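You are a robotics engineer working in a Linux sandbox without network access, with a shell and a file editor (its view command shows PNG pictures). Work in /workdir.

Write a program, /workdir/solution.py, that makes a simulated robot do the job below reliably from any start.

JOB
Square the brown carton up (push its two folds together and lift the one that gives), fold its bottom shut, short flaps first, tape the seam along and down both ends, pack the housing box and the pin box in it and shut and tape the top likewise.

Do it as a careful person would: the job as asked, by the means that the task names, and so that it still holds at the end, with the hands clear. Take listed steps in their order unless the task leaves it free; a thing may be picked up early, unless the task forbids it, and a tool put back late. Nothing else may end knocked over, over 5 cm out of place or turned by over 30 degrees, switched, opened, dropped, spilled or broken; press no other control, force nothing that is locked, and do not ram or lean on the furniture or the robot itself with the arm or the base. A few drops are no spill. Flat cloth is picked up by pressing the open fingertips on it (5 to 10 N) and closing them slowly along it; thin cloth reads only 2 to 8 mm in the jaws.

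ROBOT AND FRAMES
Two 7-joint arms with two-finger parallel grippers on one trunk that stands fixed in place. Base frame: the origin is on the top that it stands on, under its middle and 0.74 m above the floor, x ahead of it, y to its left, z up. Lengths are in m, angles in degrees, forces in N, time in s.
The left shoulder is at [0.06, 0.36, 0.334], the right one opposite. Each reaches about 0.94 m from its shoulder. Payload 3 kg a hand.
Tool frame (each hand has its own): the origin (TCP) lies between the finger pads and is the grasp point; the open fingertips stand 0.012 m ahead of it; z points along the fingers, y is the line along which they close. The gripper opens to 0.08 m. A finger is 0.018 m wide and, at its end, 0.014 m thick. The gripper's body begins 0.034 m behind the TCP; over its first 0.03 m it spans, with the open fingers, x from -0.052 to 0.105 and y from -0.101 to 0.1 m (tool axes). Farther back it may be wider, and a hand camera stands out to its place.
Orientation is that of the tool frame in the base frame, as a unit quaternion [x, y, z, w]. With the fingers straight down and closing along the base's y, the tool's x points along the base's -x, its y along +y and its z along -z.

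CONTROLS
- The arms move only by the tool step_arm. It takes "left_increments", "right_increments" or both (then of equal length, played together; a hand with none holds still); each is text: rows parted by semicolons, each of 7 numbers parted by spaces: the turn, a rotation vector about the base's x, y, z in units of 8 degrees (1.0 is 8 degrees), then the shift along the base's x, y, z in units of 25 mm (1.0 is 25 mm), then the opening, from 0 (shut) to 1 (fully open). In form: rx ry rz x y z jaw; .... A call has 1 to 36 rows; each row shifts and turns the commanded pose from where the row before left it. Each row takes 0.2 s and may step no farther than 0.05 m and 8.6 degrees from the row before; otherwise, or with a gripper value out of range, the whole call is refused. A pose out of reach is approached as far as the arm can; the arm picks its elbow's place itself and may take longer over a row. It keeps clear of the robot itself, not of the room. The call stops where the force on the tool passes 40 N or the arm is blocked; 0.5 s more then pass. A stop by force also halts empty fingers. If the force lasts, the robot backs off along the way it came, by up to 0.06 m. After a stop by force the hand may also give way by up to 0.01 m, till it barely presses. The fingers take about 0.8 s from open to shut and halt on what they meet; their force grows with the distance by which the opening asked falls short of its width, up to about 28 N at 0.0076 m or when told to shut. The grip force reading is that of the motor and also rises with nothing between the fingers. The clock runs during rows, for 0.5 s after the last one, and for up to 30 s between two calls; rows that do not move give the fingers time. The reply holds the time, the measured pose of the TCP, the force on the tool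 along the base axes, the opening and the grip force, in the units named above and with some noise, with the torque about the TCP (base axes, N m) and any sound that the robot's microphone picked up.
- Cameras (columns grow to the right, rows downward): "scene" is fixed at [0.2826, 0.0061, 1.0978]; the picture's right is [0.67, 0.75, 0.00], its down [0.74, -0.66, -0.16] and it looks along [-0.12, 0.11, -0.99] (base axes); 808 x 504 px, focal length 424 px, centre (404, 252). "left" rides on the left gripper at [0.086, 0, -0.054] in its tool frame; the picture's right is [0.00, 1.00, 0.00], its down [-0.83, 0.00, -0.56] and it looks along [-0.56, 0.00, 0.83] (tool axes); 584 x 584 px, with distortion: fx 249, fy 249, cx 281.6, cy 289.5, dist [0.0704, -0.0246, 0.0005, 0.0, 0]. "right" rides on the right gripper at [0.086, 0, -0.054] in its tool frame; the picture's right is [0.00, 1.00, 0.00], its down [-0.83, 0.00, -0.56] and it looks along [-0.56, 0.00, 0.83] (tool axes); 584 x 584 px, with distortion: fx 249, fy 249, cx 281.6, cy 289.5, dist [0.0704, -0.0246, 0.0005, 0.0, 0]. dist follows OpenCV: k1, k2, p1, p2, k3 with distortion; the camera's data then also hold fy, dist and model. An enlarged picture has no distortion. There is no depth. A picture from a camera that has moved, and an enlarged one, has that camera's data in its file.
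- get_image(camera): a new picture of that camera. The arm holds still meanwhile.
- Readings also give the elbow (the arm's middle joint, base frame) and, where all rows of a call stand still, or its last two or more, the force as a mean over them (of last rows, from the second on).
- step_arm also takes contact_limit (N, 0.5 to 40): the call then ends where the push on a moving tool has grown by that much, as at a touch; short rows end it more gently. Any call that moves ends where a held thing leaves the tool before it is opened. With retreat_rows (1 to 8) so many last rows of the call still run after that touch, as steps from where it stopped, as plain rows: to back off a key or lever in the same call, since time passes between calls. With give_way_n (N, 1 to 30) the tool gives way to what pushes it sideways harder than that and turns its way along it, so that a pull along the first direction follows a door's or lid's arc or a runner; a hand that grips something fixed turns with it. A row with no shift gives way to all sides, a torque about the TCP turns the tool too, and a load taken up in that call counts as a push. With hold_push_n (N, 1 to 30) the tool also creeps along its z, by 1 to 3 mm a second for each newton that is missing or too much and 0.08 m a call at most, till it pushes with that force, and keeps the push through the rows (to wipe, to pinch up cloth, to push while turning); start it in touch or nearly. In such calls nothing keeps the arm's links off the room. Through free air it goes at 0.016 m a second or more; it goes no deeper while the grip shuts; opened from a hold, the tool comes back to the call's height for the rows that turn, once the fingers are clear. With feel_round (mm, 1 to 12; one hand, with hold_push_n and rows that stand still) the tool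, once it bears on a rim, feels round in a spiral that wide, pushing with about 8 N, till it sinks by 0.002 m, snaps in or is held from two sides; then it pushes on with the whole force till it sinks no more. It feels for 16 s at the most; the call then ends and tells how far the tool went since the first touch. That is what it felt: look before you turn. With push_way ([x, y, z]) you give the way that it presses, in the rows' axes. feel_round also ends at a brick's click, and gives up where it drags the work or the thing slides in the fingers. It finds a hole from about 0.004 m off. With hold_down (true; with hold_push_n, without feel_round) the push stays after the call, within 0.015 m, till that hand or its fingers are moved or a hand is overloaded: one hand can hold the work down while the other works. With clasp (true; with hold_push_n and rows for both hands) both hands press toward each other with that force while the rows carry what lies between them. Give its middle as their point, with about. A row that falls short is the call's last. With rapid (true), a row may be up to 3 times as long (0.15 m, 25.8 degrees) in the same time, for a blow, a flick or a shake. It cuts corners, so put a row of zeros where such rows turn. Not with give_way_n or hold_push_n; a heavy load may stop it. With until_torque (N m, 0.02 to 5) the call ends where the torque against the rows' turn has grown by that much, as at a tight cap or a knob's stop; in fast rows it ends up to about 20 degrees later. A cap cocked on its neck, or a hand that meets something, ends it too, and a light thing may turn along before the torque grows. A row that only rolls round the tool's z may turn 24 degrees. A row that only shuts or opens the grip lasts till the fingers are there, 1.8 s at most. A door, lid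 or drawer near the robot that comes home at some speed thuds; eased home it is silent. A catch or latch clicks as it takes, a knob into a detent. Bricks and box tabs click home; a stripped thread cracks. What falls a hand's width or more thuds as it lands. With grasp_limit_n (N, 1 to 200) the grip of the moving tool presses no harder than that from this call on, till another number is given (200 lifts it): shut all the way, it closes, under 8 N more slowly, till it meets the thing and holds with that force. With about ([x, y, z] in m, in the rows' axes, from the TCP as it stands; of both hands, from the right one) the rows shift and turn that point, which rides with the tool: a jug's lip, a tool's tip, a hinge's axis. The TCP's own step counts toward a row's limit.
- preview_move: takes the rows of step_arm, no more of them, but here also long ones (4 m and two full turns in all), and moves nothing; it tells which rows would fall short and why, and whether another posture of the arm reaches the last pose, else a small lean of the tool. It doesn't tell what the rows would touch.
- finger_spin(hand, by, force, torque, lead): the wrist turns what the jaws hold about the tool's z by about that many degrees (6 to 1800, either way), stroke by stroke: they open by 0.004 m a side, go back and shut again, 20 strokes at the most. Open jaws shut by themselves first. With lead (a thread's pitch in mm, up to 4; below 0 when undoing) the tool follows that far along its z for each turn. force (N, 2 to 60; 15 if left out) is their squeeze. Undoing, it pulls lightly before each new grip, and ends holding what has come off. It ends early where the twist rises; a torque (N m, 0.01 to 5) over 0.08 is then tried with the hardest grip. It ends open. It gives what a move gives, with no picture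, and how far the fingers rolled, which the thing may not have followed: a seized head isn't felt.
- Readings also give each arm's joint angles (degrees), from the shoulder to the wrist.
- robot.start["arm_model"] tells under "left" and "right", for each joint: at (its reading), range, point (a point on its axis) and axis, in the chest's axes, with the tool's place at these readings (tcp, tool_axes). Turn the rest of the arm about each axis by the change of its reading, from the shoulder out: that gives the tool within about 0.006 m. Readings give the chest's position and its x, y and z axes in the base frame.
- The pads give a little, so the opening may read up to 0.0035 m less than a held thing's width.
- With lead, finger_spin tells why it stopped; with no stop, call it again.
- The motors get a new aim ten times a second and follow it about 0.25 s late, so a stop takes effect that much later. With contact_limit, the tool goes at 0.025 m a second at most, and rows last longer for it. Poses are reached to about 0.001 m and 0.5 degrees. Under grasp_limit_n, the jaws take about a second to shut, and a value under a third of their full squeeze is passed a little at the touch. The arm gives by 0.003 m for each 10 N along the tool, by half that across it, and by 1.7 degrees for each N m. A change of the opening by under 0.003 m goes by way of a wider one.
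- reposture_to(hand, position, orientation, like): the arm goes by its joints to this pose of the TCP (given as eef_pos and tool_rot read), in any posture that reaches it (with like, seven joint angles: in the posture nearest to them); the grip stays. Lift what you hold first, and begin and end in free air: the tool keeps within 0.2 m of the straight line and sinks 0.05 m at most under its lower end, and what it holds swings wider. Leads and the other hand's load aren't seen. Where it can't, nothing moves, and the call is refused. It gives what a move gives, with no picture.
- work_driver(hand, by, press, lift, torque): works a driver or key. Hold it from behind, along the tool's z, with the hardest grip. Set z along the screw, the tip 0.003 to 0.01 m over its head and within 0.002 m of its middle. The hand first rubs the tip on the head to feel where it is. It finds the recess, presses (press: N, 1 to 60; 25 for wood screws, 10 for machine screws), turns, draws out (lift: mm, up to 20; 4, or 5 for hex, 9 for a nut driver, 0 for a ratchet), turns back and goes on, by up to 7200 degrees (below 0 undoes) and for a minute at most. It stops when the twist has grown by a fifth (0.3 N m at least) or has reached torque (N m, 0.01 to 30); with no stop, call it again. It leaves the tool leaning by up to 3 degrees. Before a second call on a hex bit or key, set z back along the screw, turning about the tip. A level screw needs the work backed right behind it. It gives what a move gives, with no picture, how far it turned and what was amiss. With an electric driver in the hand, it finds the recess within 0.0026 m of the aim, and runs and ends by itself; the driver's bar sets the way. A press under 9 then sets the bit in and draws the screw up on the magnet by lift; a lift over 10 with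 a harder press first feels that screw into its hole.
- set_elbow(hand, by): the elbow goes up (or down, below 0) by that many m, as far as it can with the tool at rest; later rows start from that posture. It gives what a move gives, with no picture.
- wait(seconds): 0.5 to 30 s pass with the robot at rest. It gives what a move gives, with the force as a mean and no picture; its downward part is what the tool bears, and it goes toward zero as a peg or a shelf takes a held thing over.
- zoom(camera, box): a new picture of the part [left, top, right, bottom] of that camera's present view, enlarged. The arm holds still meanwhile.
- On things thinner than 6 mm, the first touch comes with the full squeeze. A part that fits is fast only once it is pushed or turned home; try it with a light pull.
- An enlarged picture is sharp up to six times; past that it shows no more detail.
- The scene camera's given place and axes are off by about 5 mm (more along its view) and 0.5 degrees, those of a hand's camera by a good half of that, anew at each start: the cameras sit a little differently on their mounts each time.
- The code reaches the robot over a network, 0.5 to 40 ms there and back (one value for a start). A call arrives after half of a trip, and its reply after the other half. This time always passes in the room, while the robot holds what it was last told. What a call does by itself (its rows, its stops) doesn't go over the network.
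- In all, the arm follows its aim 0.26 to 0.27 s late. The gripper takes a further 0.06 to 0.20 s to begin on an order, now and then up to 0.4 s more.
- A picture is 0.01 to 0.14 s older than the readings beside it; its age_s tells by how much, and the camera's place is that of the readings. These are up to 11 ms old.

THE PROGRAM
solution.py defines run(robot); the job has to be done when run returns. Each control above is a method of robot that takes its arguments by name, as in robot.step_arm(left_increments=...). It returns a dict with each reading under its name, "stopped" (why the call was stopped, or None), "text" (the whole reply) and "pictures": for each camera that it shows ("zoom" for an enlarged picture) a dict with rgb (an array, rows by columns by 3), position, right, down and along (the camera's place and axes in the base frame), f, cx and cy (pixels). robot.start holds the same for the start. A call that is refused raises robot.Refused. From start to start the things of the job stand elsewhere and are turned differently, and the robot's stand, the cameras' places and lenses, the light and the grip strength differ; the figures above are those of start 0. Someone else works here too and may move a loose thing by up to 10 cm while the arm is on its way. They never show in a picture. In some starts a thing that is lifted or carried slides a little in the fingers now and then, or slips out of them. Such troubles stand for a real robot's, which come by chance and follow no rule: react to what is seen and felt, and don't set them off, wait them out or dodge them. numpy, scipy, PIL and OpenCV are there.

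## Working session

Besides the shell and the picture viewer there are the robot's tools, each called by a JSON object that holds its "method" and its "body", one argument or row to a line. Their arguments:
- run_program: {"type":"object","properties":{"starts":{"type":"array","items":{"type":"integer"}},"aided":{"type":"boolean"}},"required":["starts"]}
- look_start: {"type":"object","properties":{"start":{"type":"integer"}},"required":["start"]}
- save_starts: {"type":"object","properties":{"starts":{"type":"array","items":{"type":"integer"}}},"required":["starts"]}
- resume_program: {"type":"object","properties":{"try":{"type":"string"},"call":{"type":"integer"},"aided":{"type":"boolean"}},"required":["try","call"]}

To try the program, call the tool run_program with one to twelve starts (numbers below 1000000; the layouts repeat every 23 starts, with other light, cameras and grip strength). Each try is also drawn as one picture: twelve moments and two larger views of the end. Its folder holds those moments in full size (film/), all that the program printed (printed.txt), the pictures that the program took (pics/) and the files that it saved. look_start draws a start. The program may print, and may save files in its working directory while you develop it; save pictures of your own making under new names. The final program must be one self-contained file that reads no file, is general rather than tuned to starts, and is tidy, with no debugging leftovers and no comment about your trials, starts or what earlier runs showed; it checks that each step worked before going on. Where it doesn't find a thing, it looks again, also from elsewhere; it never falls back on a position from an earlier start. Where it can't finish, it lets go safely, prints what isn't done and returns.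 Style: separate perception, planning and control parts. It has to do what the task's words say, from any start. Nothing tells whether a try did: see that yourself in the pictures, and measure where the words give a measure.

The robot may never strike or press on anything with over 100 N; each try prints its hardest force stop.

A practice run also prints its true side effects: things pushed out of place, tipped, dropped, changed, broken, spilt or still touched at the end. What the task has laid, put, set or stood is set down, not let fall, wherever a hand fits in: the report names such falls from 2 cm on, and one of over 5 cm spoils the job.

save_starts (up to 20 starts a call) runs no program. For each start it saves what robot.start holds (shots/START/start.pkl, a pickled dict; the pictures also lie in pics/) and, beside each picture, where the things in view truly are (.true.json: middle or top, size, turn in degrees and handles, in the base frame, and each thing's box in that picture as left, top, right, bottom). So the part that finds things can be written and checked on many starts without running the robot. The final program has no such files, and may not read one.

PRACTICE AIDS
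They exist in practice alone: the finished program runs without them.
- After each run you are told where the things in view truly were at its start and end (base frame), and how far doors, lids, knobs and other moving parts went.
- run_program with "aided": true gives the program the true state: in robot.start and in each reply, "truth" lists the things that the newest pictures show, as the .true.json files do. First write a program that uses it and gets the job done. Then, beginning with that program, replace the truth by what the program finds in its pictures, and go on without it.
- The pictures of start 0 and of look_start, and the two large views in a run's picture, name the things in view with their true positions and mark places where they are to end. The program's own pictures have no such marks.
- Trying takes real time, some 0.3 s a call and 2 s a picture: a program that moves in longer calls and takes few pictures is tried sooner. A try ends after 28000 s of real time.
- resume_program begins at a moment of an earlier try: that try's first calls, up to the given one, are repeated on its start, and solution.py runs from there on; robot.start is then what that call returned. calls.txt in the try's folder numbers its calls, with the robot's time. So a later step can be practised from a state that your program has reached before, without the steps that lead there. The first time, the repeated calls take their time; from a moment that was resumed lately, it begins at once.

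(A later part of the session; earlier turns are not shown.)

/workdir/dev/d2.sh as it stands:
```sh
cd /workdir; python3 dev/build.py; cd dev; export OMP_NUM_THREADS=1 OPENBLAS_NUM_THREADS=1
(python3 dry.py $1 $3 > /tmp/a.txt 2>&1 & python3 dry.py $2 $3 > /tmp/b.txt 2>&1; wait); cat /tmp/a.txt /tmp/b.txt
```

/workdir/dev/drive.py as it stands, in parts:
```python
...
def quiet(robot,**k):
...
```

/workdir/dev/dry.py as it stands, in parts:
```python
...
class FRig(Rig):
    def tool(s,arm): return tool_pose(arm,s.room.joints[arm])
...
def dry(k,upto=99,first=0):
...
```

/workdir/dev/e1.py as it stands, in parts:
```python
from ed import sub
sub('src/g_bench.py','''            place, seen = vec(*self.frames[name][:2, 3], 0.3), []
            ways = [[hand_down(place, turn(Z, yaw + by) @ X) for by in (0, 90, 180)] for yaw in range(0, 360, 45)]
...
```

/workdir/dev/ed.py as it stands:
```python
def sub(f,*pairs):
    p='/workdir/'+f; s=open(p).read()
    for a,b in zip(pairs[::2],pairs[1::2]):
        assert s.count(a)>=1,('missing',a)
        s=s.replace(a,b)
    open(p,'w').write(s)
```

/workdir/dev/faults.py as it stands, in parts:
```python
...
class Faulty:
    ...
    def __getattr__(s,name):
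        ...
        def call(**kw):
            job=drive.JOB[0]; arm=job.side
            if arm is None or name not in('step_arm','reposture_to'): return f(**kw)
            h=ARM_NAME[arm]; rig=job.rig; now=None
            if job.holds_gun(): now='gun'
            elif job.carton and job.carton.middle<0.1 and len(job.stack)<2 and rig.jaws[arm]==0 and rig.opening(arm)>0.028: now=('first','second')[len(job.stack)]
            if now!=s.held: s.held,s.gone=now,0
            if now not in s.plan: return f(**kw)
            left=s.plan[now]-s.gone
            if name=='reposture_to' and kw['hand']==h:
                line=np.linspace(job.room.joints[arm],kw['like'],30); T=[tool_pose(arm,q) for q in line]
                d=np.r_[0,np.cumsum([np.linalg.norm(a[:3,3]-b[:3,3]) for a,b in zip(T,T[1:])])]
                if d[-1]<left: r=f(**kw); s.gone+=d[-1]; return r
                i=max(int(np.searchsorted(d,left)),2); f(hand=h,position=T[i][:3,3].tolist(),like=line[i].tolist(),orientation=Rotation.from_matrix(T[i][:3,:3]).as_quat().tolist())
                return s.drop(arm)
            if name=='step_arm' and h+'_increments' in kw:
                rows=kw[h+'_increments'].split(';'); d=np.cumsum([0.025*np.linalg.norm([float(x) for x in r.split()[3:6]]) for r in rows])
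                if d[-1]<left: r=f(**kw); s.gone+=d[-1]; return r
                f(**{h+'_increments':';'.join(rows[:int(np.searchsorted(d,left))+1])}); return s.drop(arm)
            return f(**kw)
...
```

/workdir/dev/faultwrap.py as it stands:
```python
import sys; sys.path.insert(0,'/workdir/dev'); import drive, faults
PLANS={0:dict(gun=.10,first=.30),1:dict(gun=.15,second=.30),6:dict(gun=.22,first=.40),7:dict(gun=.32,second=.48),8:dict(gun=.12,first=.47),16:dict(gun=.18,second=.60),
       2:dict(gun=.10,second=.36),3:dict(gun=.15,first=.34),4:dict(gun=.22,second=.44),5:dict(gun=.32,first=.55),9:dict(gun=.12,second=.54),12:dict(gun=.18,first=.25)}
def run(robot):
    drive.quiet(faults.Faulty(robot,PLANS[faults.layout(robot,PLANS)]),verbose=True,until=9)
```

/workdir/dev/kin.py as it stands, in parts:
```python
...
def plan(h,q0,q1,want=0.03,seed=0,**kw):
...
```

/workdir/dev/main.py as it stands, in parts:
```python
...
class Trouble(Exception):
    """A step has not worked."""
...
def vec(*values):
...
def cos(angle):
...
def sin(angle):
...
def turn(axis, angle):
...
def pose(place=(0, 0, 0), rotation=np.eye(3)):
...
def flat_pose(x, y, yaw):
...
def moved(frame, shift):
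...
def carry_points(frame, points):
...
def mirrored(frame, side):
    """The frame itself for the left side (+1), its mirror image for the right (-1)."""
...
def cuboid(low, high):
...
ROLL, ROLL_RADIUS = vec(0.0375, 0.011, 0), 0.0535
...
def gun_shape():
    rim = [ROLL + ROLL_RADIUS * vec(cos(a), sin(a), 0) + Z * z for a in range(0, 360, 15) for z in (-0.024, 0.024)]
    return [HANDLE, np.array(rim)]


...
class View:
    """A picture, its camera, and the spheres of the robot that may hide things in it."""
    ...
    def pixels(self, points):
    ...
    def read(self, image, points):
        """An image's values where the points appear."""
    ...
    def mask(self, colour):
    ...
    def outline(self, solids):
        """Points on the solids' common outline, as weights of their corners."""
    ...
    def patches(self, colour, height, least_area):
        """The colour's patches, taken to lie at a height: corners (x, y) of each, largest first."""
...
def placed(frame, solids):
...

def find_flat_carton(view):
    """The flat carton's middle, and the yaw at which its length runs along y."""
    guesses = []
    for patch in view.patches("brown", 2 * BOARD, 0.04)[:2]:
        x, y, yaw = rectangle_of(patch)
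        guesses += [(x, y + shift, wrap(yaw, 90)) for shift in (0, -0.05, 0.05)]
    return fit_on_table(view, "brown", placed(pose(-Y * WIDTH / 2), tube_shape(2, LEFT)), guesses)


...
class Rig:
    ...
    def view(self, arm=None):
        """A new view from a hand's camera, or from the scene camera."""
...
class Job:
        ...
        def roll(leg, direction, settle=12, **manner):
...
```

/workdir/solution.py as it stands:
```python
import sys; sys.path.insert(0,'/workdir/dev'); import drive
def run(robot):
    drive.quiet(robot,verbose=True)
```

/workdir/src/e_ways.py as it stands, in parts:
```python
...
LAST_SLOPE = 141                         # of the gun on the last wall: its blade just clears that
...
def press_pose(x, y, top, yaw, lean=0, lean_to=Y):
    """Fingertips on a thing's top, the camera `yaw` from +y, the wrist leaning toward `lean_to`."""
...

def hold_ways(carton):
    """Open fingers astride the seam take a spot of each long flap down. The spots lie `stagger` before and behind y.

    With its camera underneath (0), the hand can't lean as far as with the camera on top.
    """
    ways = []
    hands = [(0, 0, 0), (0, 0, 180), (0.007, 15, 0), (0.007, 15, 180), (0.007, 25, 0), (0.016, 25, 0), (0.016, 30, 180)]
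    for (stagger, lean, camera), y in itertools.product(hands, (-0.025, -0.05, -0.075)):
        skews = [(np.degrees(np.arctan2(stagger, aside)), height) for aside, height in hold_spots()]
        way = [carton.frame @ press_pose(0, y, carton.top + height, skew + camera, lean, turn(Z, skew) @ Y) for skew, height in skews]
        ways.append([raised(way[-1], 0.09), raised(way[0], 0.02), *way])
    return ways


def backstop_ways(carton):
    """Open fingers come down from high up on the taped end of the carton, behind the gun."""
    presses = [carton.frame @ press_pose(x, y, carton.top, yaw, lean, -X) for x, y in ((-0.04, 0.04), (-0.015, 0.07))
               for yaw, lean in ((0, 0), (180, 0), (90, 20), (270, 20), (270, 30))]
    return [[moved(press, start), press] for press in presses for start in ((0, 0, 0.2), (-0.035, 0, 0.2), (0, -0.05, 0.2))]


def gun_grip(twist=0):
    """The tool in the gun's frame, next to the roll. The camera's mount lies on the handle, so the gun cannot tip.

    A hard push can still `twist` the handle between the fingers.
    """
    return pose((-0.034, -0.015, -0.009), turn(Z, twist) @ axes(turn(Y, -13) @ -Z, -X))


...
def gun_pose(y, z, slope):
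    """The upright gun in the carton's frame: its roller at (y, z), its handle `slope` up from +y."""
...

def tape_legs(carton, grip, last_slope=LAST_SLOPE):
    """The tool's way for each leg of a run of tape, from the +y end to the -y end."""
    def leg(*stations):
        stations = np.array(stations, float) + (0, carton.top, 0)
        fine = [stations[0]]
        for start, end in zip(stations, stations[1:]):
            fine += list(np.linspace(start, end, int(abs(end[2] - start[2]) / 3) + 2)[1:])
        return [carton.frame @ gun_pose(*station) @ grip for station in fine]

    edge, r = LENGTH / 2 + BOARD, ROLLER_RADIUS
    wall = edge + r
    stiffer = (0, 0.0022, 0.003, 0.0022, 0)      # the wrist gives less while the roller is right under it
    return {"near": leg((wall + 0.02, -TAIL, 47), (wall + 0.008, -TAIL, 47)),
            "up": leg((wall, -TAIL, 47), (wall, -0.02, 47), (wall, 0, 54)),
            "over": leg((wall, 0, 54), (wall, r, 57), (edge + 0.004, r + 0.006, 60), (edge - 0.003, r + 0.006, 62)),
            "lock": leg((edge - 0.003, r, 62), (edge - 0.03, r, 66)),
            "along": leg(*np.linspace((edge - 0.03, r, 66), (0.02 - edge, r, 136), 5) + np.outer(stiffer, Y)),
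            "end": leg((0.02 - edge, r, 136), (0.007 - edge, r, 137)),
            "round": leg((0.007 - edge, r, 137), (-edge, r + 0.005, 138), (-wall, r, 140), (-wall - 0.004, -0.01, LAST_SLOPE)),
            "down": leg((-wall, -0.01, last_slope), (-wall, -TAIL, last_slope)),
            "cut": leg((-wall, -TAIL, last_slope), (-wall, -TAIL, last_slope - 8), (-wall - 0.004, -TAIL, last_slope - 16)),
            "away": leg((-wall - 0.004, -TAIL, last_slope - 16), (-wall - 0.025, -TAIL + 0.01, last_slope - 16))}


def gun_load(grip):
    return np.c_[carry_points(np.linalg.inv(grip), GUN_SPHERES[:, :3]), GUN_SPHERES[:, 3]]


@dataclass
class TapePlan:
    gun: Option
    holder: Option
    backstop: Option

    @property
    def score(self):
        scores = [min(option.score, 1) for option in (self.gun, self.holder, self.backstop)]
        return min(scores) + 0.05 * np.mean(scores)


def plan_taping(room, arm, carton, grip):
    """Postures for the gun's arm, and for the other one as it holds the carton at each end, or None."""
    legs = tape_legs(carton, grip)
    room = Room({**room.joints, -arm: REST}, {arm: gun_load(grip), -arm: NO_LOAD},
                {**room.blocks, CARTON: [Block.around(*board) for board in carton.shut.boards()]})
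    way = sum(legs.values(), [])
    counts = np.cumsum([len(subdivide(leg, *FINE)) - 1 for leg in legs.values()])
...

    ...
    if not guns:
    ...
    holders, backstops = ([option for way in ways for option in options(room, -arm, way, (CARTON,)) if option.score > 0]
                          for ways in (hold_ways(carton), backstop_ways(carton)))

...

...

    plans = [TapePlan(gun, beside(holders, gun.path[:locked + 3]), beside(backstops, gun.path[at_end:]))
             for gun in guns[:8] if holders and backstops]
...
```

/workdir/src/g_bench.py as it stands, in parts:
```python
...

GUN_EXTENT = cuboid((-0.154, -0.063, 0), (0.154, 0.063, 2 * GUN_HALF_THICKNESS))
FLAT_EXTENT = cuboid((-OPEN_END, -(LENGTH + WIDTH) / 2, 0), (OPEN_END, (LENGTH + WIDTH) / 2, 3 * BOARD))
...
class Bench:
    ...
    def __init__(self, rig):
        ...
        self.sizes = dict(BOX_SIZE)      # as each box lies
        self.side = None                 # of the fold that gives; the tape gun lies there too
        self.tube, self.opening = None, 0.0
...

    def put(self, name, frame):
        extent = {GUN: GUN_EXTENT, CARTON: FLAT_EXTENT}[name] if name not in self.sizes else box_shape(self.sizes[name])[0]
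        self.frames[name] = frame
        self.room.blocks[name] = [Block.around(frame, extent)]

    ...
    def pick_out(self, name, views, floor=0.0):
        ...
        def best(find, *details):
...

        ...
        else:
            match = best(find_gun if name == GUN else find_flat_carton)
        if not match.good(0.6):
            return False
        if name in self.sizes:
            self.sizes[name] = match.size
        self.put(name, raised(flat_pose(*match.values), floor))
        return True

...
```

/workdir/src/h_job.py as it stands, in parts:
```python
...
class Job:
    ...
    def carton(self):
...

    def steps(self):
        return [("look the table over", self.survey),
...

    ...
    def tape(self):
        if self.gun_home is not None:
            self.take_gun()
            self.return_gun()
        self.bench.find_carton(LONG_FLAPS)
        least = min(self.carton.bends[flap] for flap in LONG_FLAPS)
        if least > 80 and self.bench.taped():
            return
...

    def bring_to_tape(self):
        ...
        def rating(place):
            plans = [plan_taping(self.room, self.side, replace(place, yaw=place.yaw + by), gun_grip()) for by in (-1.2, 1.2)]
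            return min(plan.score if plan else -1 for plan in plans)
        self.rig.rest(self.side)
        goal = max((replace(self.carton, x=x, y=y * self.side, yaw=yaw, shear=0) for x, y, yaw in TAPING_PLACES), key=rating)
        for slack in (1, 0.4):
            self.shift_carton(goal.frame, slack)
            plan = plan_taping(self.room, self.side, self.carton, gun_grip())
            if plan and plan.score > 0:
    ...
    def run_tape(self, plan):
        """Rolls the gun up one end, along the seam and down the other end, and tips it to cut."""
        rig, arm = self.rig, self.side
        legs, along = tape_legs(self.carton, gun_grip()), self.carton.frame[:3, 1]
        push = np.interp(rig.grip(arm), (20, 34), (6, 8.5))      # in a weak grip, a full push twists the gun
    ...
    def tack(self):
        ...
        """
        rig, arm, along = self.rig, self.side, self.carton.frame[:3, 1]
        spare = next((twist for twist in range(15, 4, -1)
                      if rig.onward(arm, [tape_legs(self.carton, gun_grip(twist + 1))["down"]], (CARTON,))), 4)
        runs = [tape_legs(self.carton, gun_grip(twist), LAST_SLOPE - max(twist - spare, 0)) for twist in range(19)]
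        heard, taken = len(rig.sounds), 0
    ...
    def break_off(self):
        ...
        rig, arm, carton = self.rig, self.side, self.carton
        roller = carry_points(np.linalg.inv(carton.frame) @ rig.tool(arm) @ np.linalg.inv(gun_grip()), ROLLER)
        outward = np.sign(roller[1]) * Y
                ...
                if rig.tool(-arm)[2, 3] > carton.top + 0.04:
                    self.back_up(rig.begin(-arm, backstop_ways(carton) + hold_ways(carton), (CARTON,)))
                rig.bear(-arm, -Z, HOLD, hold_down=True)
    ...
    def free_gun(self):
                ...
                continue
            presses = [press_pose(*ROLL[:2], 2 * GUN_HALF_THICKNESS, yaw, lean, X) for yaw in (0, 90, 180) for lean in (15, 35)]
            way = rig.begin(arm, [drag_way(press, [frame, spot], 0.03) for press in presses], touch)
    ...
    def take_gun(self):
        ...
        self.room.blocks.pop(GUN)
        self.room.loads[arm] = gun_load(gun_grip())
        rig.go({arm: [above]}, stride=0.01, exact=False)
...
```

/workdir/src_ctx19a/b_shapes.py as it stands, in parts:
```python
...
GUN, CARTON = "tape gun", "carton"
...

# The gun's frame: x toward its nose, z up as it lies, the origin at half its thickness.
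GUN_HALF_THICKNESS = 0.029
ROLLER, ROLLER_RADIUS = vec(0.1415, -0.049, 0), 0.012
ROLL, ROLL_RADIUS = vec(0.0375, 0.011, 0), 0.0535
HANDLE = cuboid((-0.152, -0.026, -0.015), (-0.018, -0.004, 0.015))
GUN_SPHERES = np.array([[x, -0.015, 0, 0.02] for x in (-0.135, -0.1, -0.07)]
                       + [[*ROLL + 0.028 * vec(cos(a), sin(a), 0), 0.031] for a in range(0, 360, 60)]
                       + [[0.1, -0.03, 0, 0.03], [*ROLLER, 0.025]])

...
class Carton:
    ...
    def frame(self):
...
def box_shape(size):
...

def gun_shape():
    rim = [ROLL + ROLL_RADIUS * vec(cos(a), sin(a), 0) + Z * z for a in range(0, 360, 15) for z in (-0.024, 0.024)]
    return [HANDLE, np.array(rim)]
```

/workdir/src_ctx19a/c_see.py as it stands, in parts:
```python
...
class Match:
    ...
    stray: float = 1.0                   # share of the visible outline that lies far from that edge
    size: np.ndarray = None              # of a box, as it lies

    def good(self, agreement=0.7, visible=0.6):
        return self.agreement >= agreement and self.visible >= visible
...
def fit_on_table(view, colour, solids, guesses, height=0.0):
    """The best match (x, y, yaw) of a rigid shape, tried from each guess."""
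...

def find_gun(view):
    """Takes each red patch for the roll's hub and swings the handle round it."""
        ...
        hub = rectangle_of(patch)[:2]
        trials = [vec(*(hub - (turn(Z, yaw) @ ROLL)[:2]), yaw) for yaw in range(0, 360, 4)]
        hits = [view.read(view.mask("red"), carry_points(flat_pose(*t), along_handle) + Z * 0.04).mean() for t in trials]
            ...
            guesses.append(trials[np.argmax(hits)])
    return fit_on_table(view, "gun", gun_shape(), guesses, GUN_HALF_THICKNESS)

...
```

```bash
cd /workdir && sed -n 86,92p src/a_base.py && grep -n -i "gun" dev/dry.py dev/drive.py | cut -c1-260; cat dev/dry.py | head -90
```

```text
def mirrored(frame, side):
    """The frame itself for the left side (+1), its mirror image for the right (-1)."""
    return frame if side > 0 else MIRROR @ frame @ MIRROR


dev/dry.py:17:        c=caller(); return 0.053 if 'box' in c else 0.022 if 'gun' in c else 0.013
dev/dry.py:40:    F[GUN]=flat_pose(*G['gun']); F[CARTON]=flat_pose(*G['flat'])
dev/dry.py:61:        if p and 'rating' not in caller(): LOG.append('plan %.2f'%(p.score if p else -9)+f' x{a[2].x:.3f} g{p.gun.score:.2f} h{p.holder.score:.2f} b{p.backstop.score:.2f} '+(' | '.join(parts(replace(a[0],loads={a[1]:gun_load(a[3]),-a[1]:NO_LOAD})
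dev/drive.py:27:            if PEEK[0] and name=='step_arm' and JOB[0].holds_gun() and abs(JOB[0].rig.tool(JOB[0].side)[1,3])<0.4: peek(s,r)
dev/drive.py:35:    G=job.rig.tool(job.side)@np.linalg.inv(gun_grip())
dev/drive.py:60:    for n,k in (('find_box',['box']),('find_gun',['gun']),('find_flat_carton',['carton']),('fit_tube',['carton']),('fit_carton',['carton'])): spy(n,k)
dev/drive.py:86:    job.rig.sounds=[]; job.rig.__dict__.setdefault('corrections',{}); job.__dict__.setdefault('gun_room',0.4)
"""kinematic dry run"""
import main,pickle,sys,traceback,inspect
from sc import *
LOG=[]; PATHS=[]
def caller():
    return '/'.join(f.function for f in inspect.stack(0)[2:9][::-1] if f.filename.endswith('main.py') and f.function not in('attempt','go','shift','begin','approach','view_from'))
class Bot:
    Refused=KeyError
    def __init__(s,k): s.start=pickle.load(open(f'/workdir/shots/{k}/start.pkl','rb'))
class FRig(Rig):
    def tool(s,arm): return tool_pose(arm,s.room.joints[arm])
    def force(s,arm):
        c=caller()
        if 'square_up' in c: return vec(0,arm*22,0)
        return vec(0,0,4)
    def opening(s,arm):
        c=caller(); return 0.053 if 'box' in c else 0.022 if 'gun' in c else 0.013
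    def view(s,arm=None): return None
    def _swing(s,arm,goal,most): s.room.joints[arm]=np.array(goal,float); return True
    def feel(s,arm,by,**k): s.shift(arm,np.array(by)*0.55); return True
    def bear(s,arm,d,f,way=None,**k):
        s.sounds+=['rip']*3
        if way: s.play({arm:way})
    def play(s,ways,**k):
        for arm,way in ways.items():
            T=[s.tool(arm)]
            for a,b in zip(way,way[1:]):
                sh,sp=difference(a,b); T.append(pose(T[-1][:3,3]+sh,turn(sp,1)@T[-1][:3,:3]))
            if len(T)<2: continue
            P,e=follow(arm,s.room.joints[arm][None],subdivide(T,*FINE)); P=P[0]
            g=s.room.clearance(arm,P,('table',*s.room.blocks)).min() if len(ways)==1 else 1
            if e[0]>0.005 or joint_margin(P).min()<2 or g<0: LOG.append(f'!{caller()} err{e[0]:.3f} jm{joint_margin(P).min():.0f} gap{g:.3f}')
            s.room.joints[arm]=P[-1]; PATHS.append(P)
        return False
def truth(k):
    T=layout(k); side=1 if T['housing box']['centre'][1]<0 else -1
    F={n:fr(T[n]) for n in BOX_SIZE}
    import json,os
    G=json.load(open('/workdir/dev/layouts.json'))[str(k)]
    F[GUN]=flat_pose(*G['gun']); F[CARTON]=flat_pose(*G['flat'])
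    return side,F,G.get('leaf')
def leafblock(x,y,yaw): return [Block.around(flat_pose(x,y,yaw+90)@pose((-0.0965,0,0),turn(Y,28)),cuboid((-0.008,-0.25,0),(0.05,0.25,0.3)))]
def dry(k,upto=99,first=0):
    side,F,lf=truth(k); main.Rig=FRig; job=Job(Bot(k)); b=job.bench
    def survey():
        for arm in ARM_NAME: b.overviews(arm)
        for n,f in F.items(): b.put(n,f)
        if lf: job.room.blocks['leaflet']=leafblock(*lf)
        b.side=side
    b.survey=survey; once=[1]
    def pick_out(name,*a):
        if name==CARTON and abs(b.frames[name][1,3])<0.05 and once: once.pop(); b.put(name,b.frames[name]@flat_pose(0.01,-0.01*side,yaw_of(F[CARTON])+3))
        return True
    b.pick_out=pick_out
    main.fit_tube=lambda v,f,s,o:Match(vec(*f[:2,3],yaw_of(f),o),1,1)
    main.fit_carton=lambda v,g,d:(g,Match(0,1,1))
    main.seam_taped=main.end_taped=lambda *a:True; main.handle_end=lambda v:1; main.camera_correction=lambda *a:pose(); job.tape_runs=lambda:False
    main.find_box=lambda v,c,size,floor:(lambda f:Match(vec(*f[:2,3],yaw_of(f)),1,1))(b.frames['housing box' if c=='blue' else 'pin box'])
    def pt(*a):
        p=PT(*a)
        if p and 'rating' not in caller(): LOG.append('plan %.2f'%(p.score if p else -9)+f' x{a[2].x:.3f} g{p.gun.score:.2f} h{p.holder.score:.2f} b{p.backstop.score:.2f} '+(' | '.join(parts(replace(a[0],loads={a[1]:gun_load(a[3]),-a[1]:NO_LOAD}),m,o,(CARTON,)) for m,o in((a[1],p.gun),(-a[1],p.holder),(-a[1],p.backstop))) if p.score<0.45 else ''))
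        return p
    main.plan_taping=pt
    main.print=lambda *a,**k:LOG.append('plan %.2f'%a[1]) if str(a[0])=='plan' else None
    def ranked(room,arm,found):
        r=RK(room,arm,found)
        if not r or r[0].score<0.3:
            o=r[0] if r else max(found,key=lambda o:o.score,default=None)
            LOG.append(f'{caller()} {o.score:.2f} '+parts(room,arm,o,('table',CARTON)) if o else caller()+' none')
        return r
    main.ranked=ranked; LOG.clear(); t=time.time()
    for i,(name,step) in enumerate(job.steps()[:upto]):
        n=len(LOG)
        try: step()
        except Trouble as e: LOG.append(f'FAIL {i} {name}: {e}'); break
    print(f'== {k} side {side} {time.time()-t:.0f}s',*dict.fromkeys(LOG),sep='\n   ',flush=True)
    return job
RK=main.ranked; PT=main.plan_taping
if __name__=='__main__':
    for k in sys.argv[1].split(','): dry(int(k),int(sys.argv[2]) if len(sys.argv)>2 else 99)
    pickle.dump(np.vstack(PATHS),open(f'/tmp/paths_{sys.argv[1]}.pkl','wb'))
```

```bash
cd /workdir && cp -r src src_ctx19b && python3 - <<'E'
import sys; sys.path.insert(0,'dev')
from ed import sub
sub('src/b_shapes.py',
'''# The gun's frame: x toward its nose, z up as it lies, the origin at half its thickness.
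''','''# The gun's frame: x along the handle's middle toward the nose, z up as it lies, the origin at half its thickness.
# The gun has its roll on the left (lie +1). Where it has fallen on its other side (lie -1), all is mirrored.
''',
'vec(0.1415, -0.049, 0), 0.012','vec(0.1415, -0.034, 0), 0.012',
'vec(0.0375, 0.011, 0), 0.0535','vec(0.0375, 0.026, 0), 0.0535',
'cuboid((-0.152, -0.026, -0.015), (-0.018, -0.004, 0.015))','cuboid((-0.152, -0.011, -0.015), (-0.018, 0.011, 0.015))',
'[[x, -0.015, 0, 0.02] for x','[[x, 0, 0, 0.02] for x',
'[[0.1, -0.03, 0, 0.03],','[[0.1, -0.015, 0, 0.03],',
'def gun_shape():','def gun_shape(lie):',
'return [HANDLE, np.array(rim)]','return [HANDLE, np.array(rim) * (1, lie, 1)]')
sub('src/c_see.py',
'def find_gun(view):','def find_gun(view, lie):',
'(turn(Z, yaw) @ ROLL)[:2]','(turn(Z, yaw) @ (ROLL * (1, lie, 1)))[:2]',
'''    return fit_on_table(view, "gun", gun_shape(), guesses, GUN_HALF_THICKNESS)''',
'''    return replace(fit_on_table(view, "gun", gun_shape(lie), guesses, GUN_HALF_THICKNESS), lie=lie)''',
'''    size: np.ndarray = None              # of a box, as it lies
''','''    size: np.ndarray = None              # of a box, as it lies
    lie: int = 1                         # of the gun
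''')
sub('src/e_ways.py',
'def hold_ways(carton):','def hold_ways(carton, lie):',
'''        way = [carton.frame @ press_pose(0, y, carton.top + height, skew + camera, lean, turn(Z, skew) @ Y) for skew, height in skews]
''','''        way = [carton.frame @ mirrored(press_pose(0, y, carton.top + height, skew + camera, lean, turn(Z, skew) @ Y), lie)
               for skew, height in skews]
''',
'def backstop_ways(carton):','def backstop_ways(carton, lie):',
'''    presses = [carton.frame @ press_pose(x, y, carton.top, yaw, lean, -X) for x, y in ((-0.04, 0.04), (-0.015, 0.07))
''','''    presses = [carton.frame @ mirrored(press_pose(x, y, carton.top, yaw, lean, -X), lie) for x, y in ((-0.04, 0.04), (-0.015, 0.07))
''',
'(0, -0.05, 0.2))]','(0, -0.05 * lie, 0.2))]',
'pose((-0.034, -0.015, -0.009),','pose((-0.034, 0, -0.009),',
'''def tape_legs(carton, grip, last_slope=LAST_SLOPE):
    """The tool's way for each leg of a run of tape, from the +y end to the -y end."""''',
'''def tape_legs(carton, lie, twist=0, last_slope=LAST_SLOPE):
    """The tool's way for each leg of a run of tape, which begins at the end that `lie` names."""''',
'return [carton.frame @ gun_pose(*station) @ grip for station in fine]','return [carton.frame @ mirrored(gun_pose(*station) @ gun_grip(twist), lie) for station in fine]',
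'''def gun_load(grip):
    return np.c_[carry_points(np.linalg.inv(grip), GUN_SPHERES[:, :3]), GUN_SPHERES[:, 3]]''',
'''def in_hand(points, lie):
    """Points of the gun in the frame of the tool that holds it."""
    return carry_points(np.linalg.inv(gun_grip()), points) * (1, lie, 1)


def gun_load(lie):
    return np.c_[in_hand(GUN_SPHERES[:, :3], lie), GUN_SPHERES[:, 3]]''',
'def plan_taping(room, arm, carton, grip):','def plan_taping(room, arm, carton, lie):',
'legs = tape_legs(carton, grip)','legs = tape_legs(carton, lie)',
'{arm: gun_load(grip),','{arm: gun_load(lie),',
'(hold_ways(carton), backstop_ways(carton))','(hold_ways(carton, lie), backstop_ways(carton, lie))')
sub('src/g_bench.py',
'cuboid((-0.154, -0.063, 0), (0.154, 0.063, 2 * GUN_HALF_THICKNESS))','cuboid((-0.154, -0.048, 0), (0.154, 0.078, 2 * GUN_HALF_THICKNESS))',
'''        self.side = None                 # of''','''        self.lie = 1                     # of the gun
        self.side = None                 # of''',
'''        extent = {GUN: GUN_EXTENT, CARTON: FLAT_EXTENT}[name] if name not in self.sizes else box_shape(self.sizes[name])[0]
''','''        extents = {GUN: GUN_EXTENT * (1, self.lie, 1), CARTON: FLAT_EXTENT}
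        extent = extents[name] if name in extents else box_shape(self.sizes[name])[0]
''',
'''        else:
            match = best(find_gun if name == GUN else find_flat_carton)
        if not match.good(0.6):
            return False
        if name in self.sizes:
            self.sizes[name] = match.size
''','''        elif name == GUN:
            match = max((best(find_gun, lie) for lie in (1, -1)), key=lambda m: m.agreement * min(m.visible, 0.6) + 0.08 * (m.lie == self.lie))
        else:
            match = best(find_flat_carton)
        if not match.good(0.6):
            return False
        if name in self.sizes:
            self.sizes[name] = match.size
        elif name == GUN:
            self.lie = match.lie
''')
sub('src/h_job.py',
'''    def steps(self):''','''    @property
    def lie(self):
        return self.bench.lie

    def steps(self):''',
'yaw=place.yaw + by), gun_grip())','yaw=place.yaw + by), self.lie)',
'y=y * self.side, yaw=yaw, shear=0) for','y=y * self.side, yaw=yaw * self.lie, shear=0) for',
'self.side, self.carton, gun_grip())','self.side, self.carton, self.lie)',
'tape_legs(self.carton, gun_grip()), self.carton.frame[:3, 1]','tape_legs(self.carton, self.lie), self.lie * self.carton.frame[:3, 1]',
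'rig, arm, along = self.rig, self.side, self.carton.frame[:3, 1]','rig, arm, along = self.rig, self.side, self.lie * self.carton.frame[:3, 1]',
'tape_legs(self.carton, gun_grip(twist + 1))','tape_legs(self.carton, self.lie, twist + 1)',
'tape_legs(self.carton, gun_grip(twist), LAST','tape_legs(self.carton, self.lie, twist, LAST',
'@ rig.tool(arm) @ np.linalg.inv(gun_grip()), ROLLER)','@ rig.tool(arm), in_hand(ROLLER, self.lie))',
'backstop_ways(carton) + hold_ways(carton)','backstop_ways(carton, self.lie) + hold_ways(carton, self.lie)',
'''press_pose(*ROLL[:2], 2 * GUN_HALF_THICKNESS, yaw, lean, X) for yaw in (0, 90, 180) for lean in (15, 35)]''',
'''press_pose(ROLL[0], ROLL[1] * self.lie, 2 * GUN_HALF_THICKNESS, yaw, lean, X)
                       for yaw in (0, 90, 180) for lean in (15, 35)]''',
'gun_load(gun_grip())','gun_load(self.lie)',
'''        self.take_gun()
        self.run_tape(plan)
''','''        self.take_gun()
        if plan.lie != self.lie:
            raise Trouble("the tape gun lies on its other side")
        self.run_tape(plan)
''')
sub('src/e_ways.py','''class TapePlan:
    gun: Option''','''class TapePlan:
    lie: int
    gun: Option''','TapePlan(gun, beside','TapePlan(lie, gun, beside')
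sub('dev/dry.py',"F[GUN]=flat_pose(*G['gun']);","F[GUN]=flat_pose(*G['gun'])@pose((0,-0.015,0));","        for n,f in F.items(): b.put(n,f)","        import os; b.lie=int(os.environ.get('LIE',1))\n        for n,f in F.items(): b.put(n,f)")
sub('dev/faults.py','job.stack','job.packed')
E
python3 dev/build.py; grep -n "gun_grip\|tape_legs\|gun_load" src/*.py | cut -c1-150; ls runs/108_start4/pics | tail -30; grep -n "find_gun" runs/108_start4/log.txt | head -12 | cut -c1-200; sed -n 45,100p dev/drive.py
```

```text
src/e_ways.py:160:def gun_grip(twist=0):
src/e_ways.py:170:    pick = raised(frame, GUN_HALF_THICKNESS) @ gun_grip()
src/e_ways.py:180:def tape_legs(carton, lie, twist=0, last_slope=LAST_SLOPE):
src/e_ways.py:187:        return [carton.frame @ mirrored(gun_pose(*station) @ gun_grip(twist), lie) for station in fine]
src/e_ways.py:206:    return carry_points(np.linalg.inv(gun_grip()), points) * (1, lie, 1)
src/e_ways.py:209:def gun_load(lie):
src/e_ways.py:228:    legs = tape_legs(carton, lie)
src/e_ways.py:229:    room = Room({**room.joints, -arm: REST}, {arm: gun_load(lie), -arm: NO_LOAD},
src/h_job.py:475:        legs, along = tape_legs(self.carton, self.lie), self.lie * self.carton.frame[:3, 1]
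src/h_job.py:521:                      if rig.onward(arm, [tape_legs(self.carton, self.lie, twist + 1)["down"]], (CARTON,))), 4)
src/h_job.py:522:        runs = [tape_legs(self.carton, self.lie, twist, LAST_SLOPE - max(twist - spare, 0)) for twist in range(19)]
src/h_job.py:602:        self.room.loads[arm] = gun_load(self.lie)
577_right.json
577_right.png
579_right.json
579_right.png
582_right.json
582_right.png
588_right.json
588_right.png
592_scene.json
592_scene.png
595_left.json
595_left.png
597_left.json
597_left.png
599_left.json
599_left.png
601_left.json
601_left.png
604_left.json
604_left.png
609_right.json
609_right.png
611_right.json
611_right.png
613_right.json
613_right.png
615_right.json
615_right.png
618_right.json
618_right.png
213:   [301|pic29] find_gun [0.249, -0.557, 6.267] a0.92 v1.00 | redtapegun:[0.248, -0.556, 0.029],5.0
228:   [322|pic30] find_gun [0.0, 0.0, 0.0] a0.00 v0.00 | redtapegun:[0.094, -0.568, 0.027],38.0,t176
230:   [326|pic31] find_gun [0.0, 0.0, 0.0] a0.00 v0.00 | 
231:   [329|pic32] find_gun [0.0, 0.0, 0.0] a0.00 v0.00 | 
232:   [331|pic33] find_gun [0.0, 0.0, 0.0] a0.00 v0.00 | 
233:   [333|pic34] find_gun [0.0, 0.0, 0.0] a0.00 v0.00 | 
234:   [335|pic35] find_gun [0.0, 0.0, 0.0] a0.00 v0.00 | 
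235:   [338|pic36] find_gun [0.0, 0.0, 0.0] a0.00 v0.00 | 
236:   [343|pic37] find_gun [0.0, 0.0, 0.0] a0.00 v0.00 | 
237:   [345|pic38] find_gun [0.0, 0.0, 0.0] a0.00 v0.00 | 
238:   [347|pic39] find_gun [-0.045, -0.587, -19.994] a0.24 v0.22 | redtapegun:[0.094, -0.568, 0.027],38.0,t176
239:   [349|pic40] find_gun [0.0, 0.0, 0.0] a0.00 v0.00 | 
        T={short(t['name']):t for t in P.truth or [] if 'carton' in t['name']}
        W=[np.array(T[k]['centre']) for k in('ClW','CrW','CfW','CkW') if k in T]
        return ' '.join(f"{k[1:]}:"+(f"{t['now']:.0f}" if 'now' in t else f"{t.get('centre',t.get('top'))},{t.get('yaw')}") for k,t in sorted(T.items()))
    return ' '.join(f"{short(t['name'])}:"+(f"{t['now']:.0f}" if 'now' in t else f"{t.get('centre',t.get('top'))},{t.get('yaw')}"+(f",t{t['tilt']}" if t.get('tilt') else '')) for t in sorted(P.truth or [],key=lambda t:t['name']) if any(k in t['name'] for k in keys))
def spy(name,keys):
    f=getattr(main,name)
    def g(*a,**k):
        r=f(*a,**k); m=r[-1] if isinstance(r,tuple) else r
        if name in('fit_tube','fit_carton'):
            v=a[0]; pickle.dump((name,(v.rgb,v.frame,v.focal,v.centre,v.lens,v.blockers),a[1:],P.truth),open(f'fit_{P.n:04d}.pkl','wb'))
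        if QUIET[0]: return r
        if name=='find_box': keys[:]=[{'blue':'housing','green':'pin box'}[a[1]]]
        print(f'   [{P.n}|pic{P.pic}] {name}',(f'{m.values.round(3).tolist()} a{m.agreement:.2f} v{m.visible:.2f}' if isinstance(m,Match) else f'{m.x:.4f} {m.y:.4f} {m.yaw:.2f}' if isinstance(m,Carton) else m),'|',truth(*keys)); return r
    setattr(main,name,g)
def spies():
    for n,k in (('find_box',['box']),('find_gun',['gun']),('find_flat_carton',['carton']),('fit_tube',['carton']),('fit_carton',['carton'])): spy(n,k)
    for n in('seam_taped','end_taped'): spy(n,[])
    rk=main.ranked
    def ranked(room,arm,found):
        r=rk(room,arm,found)
        if not r or r[0].score<0.5: print(f'   [{P.n}] plan {ARM_NAME[arm]}',f'{r[0].score:.2f} {r[0].path[0].round().astype(int).tolist()}' if r else f'NONE best {max([o.score for o in found],default=-9):.2f}')
        return r
    main.ranked=ranked
def run(robot,resume=None,until=None,verbose=False,extra=None,once=True):
    global P
    spies()
    if resume:
        k,n,job=pickle.load(open(f'/workdir/runs/{resume[0]}/state_{resume[1]}.pkl','rb')); P=Proxy(robot,n,verbose); job.rig.robot=P; patch(job)
    else: k=0; P=Proxy(robot,0,verbose); job=Job(P)
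    steps=job.steps(); JOB[0]=job
    try:
        for i in range(k,len(steps)+1):
            job.rig.robot=None; pickle.dump((i,P.n,job),open(f'state_{i}.pkl','wb')); job.rig.robot=P
            if i==len(steps) or i==until: print(f'== reached {i} call {P.n} t {P.t:.0f}'); break
            print(f'== {i} {steps[i][0]} call {P.n} t {P.t:.0f}'); QUIET[0]=i==0
            if once: steps[i][1]()
            elif not job.attempt(*steps[i]): print('GAVE UP'); break
        if extra: extra(job,P)
    except Exception:
        print('FAILED',''.join(traceback.format_exc().splitlines(True)[-9:]))
def patch(job):
    job.rig.sounds=[]; job.rig.__dict__.setdefault('corrections',{}); job.__dict__.setdefault('gun_room',0.4)
def job_at(robot,tr,stage,n=0,verbose=False):
    global P
    spies()
    k,_,job=pickle.load(open(f'/workdir/runs/{tr}/state_{stage}.pkl','rb')); P=Proxy(robot,n,verbose); job.rig.robot=P; patch(job); job.rig._note(robot.start); JOB[0]=job
    return job
def quiet(robot,**k):
    out=sys.stdout; t=time.time()
    with open('log.txt','w',buffering=1) as f:
        sys.stdout=f
        try: run(robot,**{'once':False,**k})
        finally: sys.stdout=out
    L=open('log.txt').read().split('\n'); print(*[l[:170] for l in L if l.startswith(('While','GAVE','FAILED','== reached','main.','Not done')) or 'Error' in l][-12:],f'real {time.time()-t:.0f}s',sep='\n')
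```

```bash
cd /workdir && ls runs/108_start4/pics | grep png | sed -n 27,42p | tr '\n' ' '; python3 - <<'E'
import cv2,glob,numpy as np
fs=sorted(glob.glob('/workdir/runs/108_start4/pics/*.png'))
sel=[f for f in fs if f.split('/')[-1][:3] in('301','322','347')]
print(sel)
ims=[cv2.resize(cv2.imread(f),(480,480)) for f in sel]
cv2.imwrite('/workdir/view/a.png',np.hstack(ims))
E
```

```text
292_left.png 306_left.png 308_left.png 319_left.png 329_left.png 347_right.png 370_right.png 374_scene.png 377_left.png 379_left.png 381_left.png 383_left.png 386_left.png 391_right.png 393_right.png 395_right.png ['/workdir/runs/108_start4/pics/347_right.png']
```

View /workdir/view/a.png

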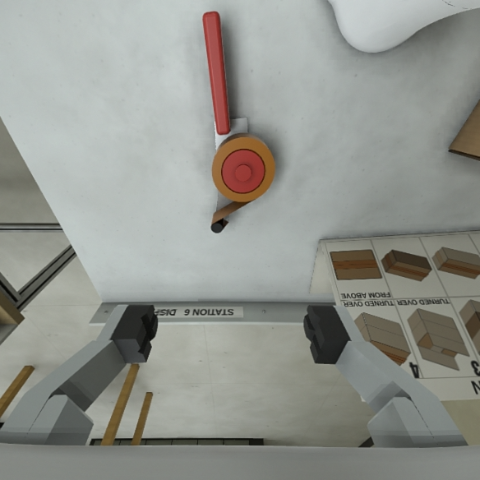

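```bash
cd /workdir && python3 - <<'E'
import cv2,glob,numpy as np
fs=sorted(glob.glob('/workdir/runs/108_start4/pics/*.png'))
i=[k for k,f in enumerate(fs) if '347_' in f][0]
sel=[fs[i+1],fs[i+9],fs[i+10]]
print(sel)
ims=[cv2.resize(cv2.imread(f),(500,500)) for f in sel]
cv2.imwrite('/workdir/view/a.png',np.hstack(ims))
E
```

```text
['/workdir/runs/108_start4/pics/370_right.png', '/workdir/runs/108_start4/pics/393_right.png', '/workdir/runs/108_start4/pics/395_right.png']
```

View /workdir/view/a.png

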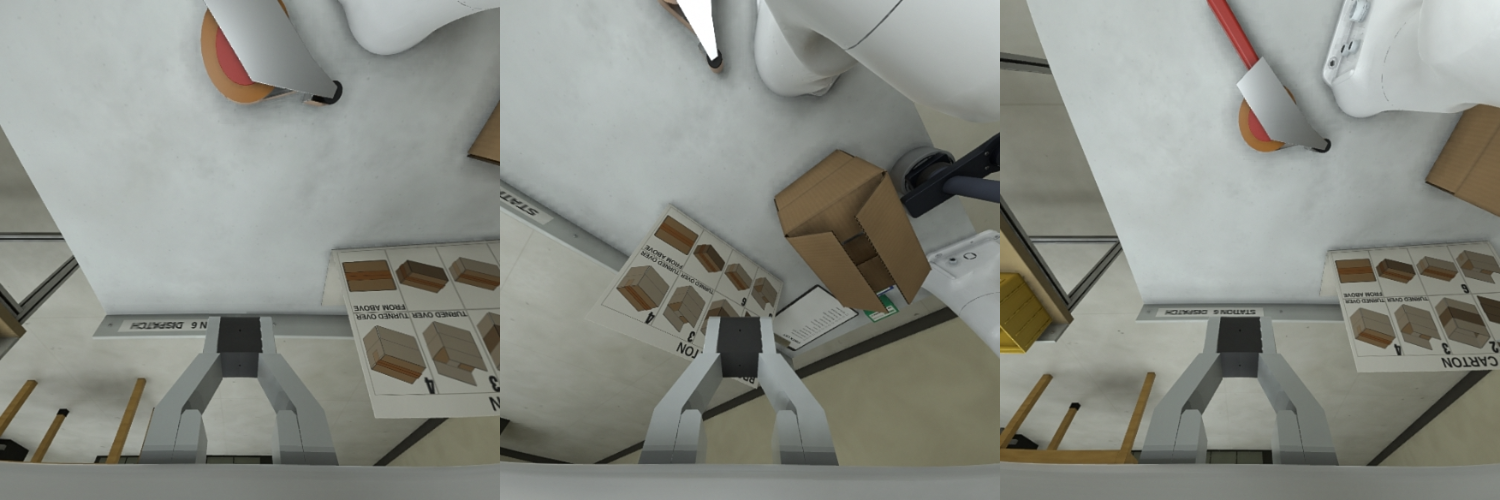

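```bash
cd /workdir && python3 - <<'E'
import sys; sys.path.insert(0,'dev')
from ed import sub
sub('src/b_shapes.py',
'''    rim = [ROLL + ROLL_RADIUS * vec(cos(a), sin(a), 0) + Z * z for a in range(0, 360, 15) for z in (-0.024, 0.024)]
''','''    """What has colour of the gun. On its other side, a steel plate hides more than half of the roll."""
    angles = range(0, 360, 15) if lie > 0 else range(0, 166, 15)
    rim = [ROLL + ROLL_RADIUS * vec(cos(a), sin(a), 0) + Z * z for a in angles for z in (-0.024, 0.024)]
''')
s=open('src/c_see.py').read(); i=s.index('def find_gun('); j=s.index('def find_flat_carton')
s=s[:i]+'''def find_gun(view, lie):
    """Takes each red patch for the roll's hub and swings the handle round it. On the other side, takes it for the handle."""
    def about(spot, place, yaw):
        return vec(*(place[:2] - (turn(Z, yaw) @ spot)[:2]), yaw)

    along_handle = np.linspace(HANDLE.mean(0) - X * 0.06, HANDLE.mean(0) + X * 0.06, 12)
    guesses = []
    for patch in map(rectangle_of, view.patches("red", 2 * GUN_HALF_THICKNESS, 0.0015)[:4]):
        if lie < 0:
            guesses += [about(HANDLE.mean(0), patch, patch[2] + by) for by in (0, 180)]
            continue
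        trials = [about(ROLL, patch, yaw) for yaw in range(0, 360, 4)]
        hits = [view.read(view.mask("red"), carry_points(flat_pose(*t), along_handle) + Z * 0.04).mean() for t in trials]
        if max(hits) > 0.3:
            guesses.append(trials[np.argmax(hits)])
    return replace(fit_on_table(view, "gun", gun_shape(lie), guesses, GUN_HALF_THICKNESS), lie=lie)


'''+s[j:]
open('src/c_see.py','w').write(s)
E
python3 dev/build.py; cat > dev/gunfit.py <<'E'
import sys,glob,json; sys.path.insert(0,'/workdir/dev')
from main import *
import main
def load(f):
    d=json.load(open(f[:-3]+'json')); d['rgb']=cv2.imread(f)[...,::-1].copy(); return View(d,np.array([[0,0,-9,0.001]]))
if __name__=='__main__':
    ims=[]
    for f in sys.argv[1:]:
        v=load(f); im=v.rgb[...,::-1].copy(); ms=[find_gun(v,l) for l in(1,-1)]
        print(f[-26:],*[f'{m.values.round(3)} a{m.agreement:.2f} v{m.visible:.2f}' for m in ms])
        for m,c in zip(ms,((0,255,0),(255,0,0))):
            if m.agreement>0:
                S=placed(moved(flat_pose(*m.values),Z*GUN_HALF_THICKNESS),gun_shape(m.lie))
                for p in v.pixels(v.outline(S)@np.vstack(S)): cv2.circle(im,tuple(int(x) for x in p),1,c,-1)
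        ims.append(cv2.resize(im,(584,584))[:330])
    cv2.imwrite('/workdir/view/a.png',np.hstack(ims[:3]))
E
python3 dev/gunfit.py runs/108_start4/pics/{370,395,347}_right.png
```

```text
_start4/pics/370_right.png [0. 0. 0.] a0.00 v0.00 [0. 0. 0.] a0.00 v0.00
_start4/pics/395_right.png [ -0.051  -0.603 -15.507] a0.17 v0.23 [ 0.081 -0.554 37.604] a0.81 v0.86
_start4/pics/347_right.png [ 0.249 -0.571  6.253] a0.92 v1.00 [ 7.700e-02 -5.900e-01  1.861e+02] a0.89 v0.45
```

View /workdir/view/a.png

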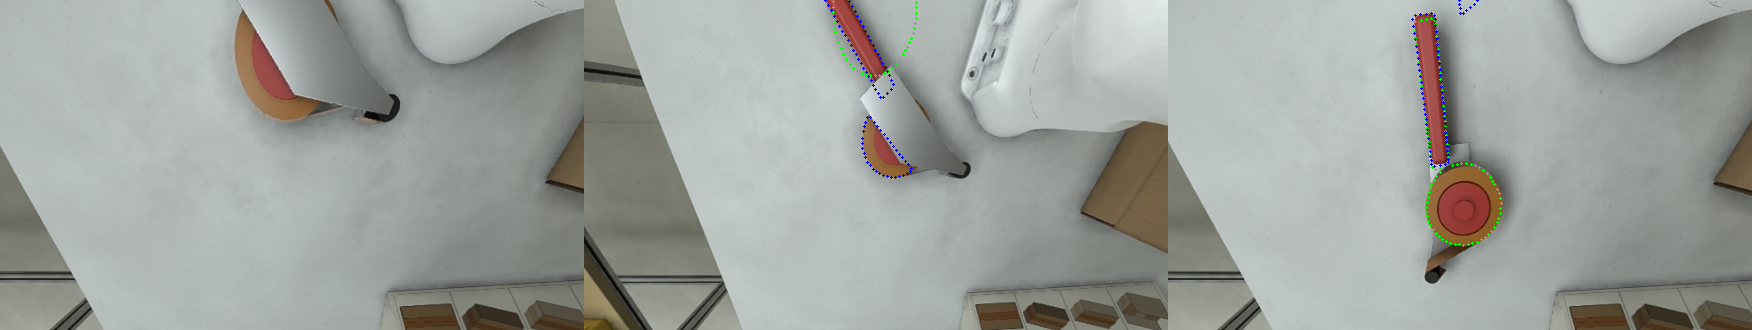

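```bash
cd /workdir && cp -r src /tmp/src_lie && cp src_ctx19b/*.py src/ && python3 - <<'E'
import sys; sys.path.insert(0,'dev')
from ed import sub
sub('dev/dry.py',"F[GUN]=flat_pose(*G['gun'])@pose((0,-0.015,0));","F[GUN]=flat_pose(*G['gun']);","        import os; b.lie=int(os.environ.get('LIE',1))\n","")
open('dev/faultwrap.py','w').write('''import sys,os; sys.path.insert(0,'/workdir/dev'); import drive, faults
PLANS={161:dict(first=.30),162:dict(second=.40),163:dict(first=.40),164:dict(second=.50),165:dict(first=.43),166:dict(first=.32),167:dict(second=.54),168:dict(first=.37)}
def run(robot):
    drive.quiet(faults.Faulty(robot,PLANS.get(int(os.getcwd().split('start')[-1]),{})),verbose=True)
''')
E
time sh dev/d2.sh 1 15
```

```text
== 1 side 1 102s
   plan 0.69 x0.200 g0.69 h1.00 b0.65 
   tape/run_tape/tack/<genexpr>/onward -0.27 jm:-4.267 dex:0.109
   tape/run_tape/tack/<genexpr>/onward -0.20 jm:-3.280 dex:0.109
   tape/run_tape/tack/<genexpr>/onward -0.14 jm:-2.292 dex:0.109
   tape/run_tape/tack/<genexpr>/onward -0.08 jm:-1.305 dex:0.109
   tape/run_tape/tack/<genexpr>/onward -0.02 jm:-0.317 dex:0.109
   tape/run_tape/tack/<genexpr>/onward 0.04 jm:0.672 dex:0.109
   !tape/run_tape/tack err0.000 jm2 gap0.044
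   !tape/run_tape/tack err0.000 jm2 gap0.045
   !tape/run_tape/tack err0.000 jm2 gap0.046
   pack_boxes/carry_box/reach_box 0.29 jm:13.415 dex:0.080 other:0.009 housing box:0.032 pin box:-0.008 carton:0.012
   pack_boxes/carry_box/reach_box/onward 0.29 jm:13.415 dex:0.077 other:0.009 pin box:-0.000 carton:0.012
   plan 0.49 x0.190 g0.70 h1.00 b0.45 
   tape/run_tape/tack/<genexpr>/onward 0.26 jm:4.136 dex:0.108 other:0.015 pin box:0.009
== 15 side -1 97s
   plan 0.66 x0.190 g0.68 h0.62 b1.00 
   pack_boxes/carry_box/reach_box 0.29 jm:13.415 dex:0.080 other:0.009 housing box:0.032 pin box:-0.008 carton:0.012
   pack_boxes/carry_box/reach_box/onward 0.29 jm:13.415 dex:0.077 other:0.009 pin box:-0.000 carton:0.012
   plan 0.45 x0.180 g0.54 h0.42 b0.65 jm:13.532 dex:0.078 base:0.014 self:0.016 other:-0.047 pin box:0.022 leaflet:0.023 | jm:10.017 dex:0.017 post:0.024 carton:0.015 | jm:10.476 dex:0.094 post:0.021 carton:0.032
real	1m42.338s
user	3m9.788s
sys	0m6.875s
```

```bash
cd /workdir && cp dev/faultwrap.py solution.py
```

```text
(no output)
```

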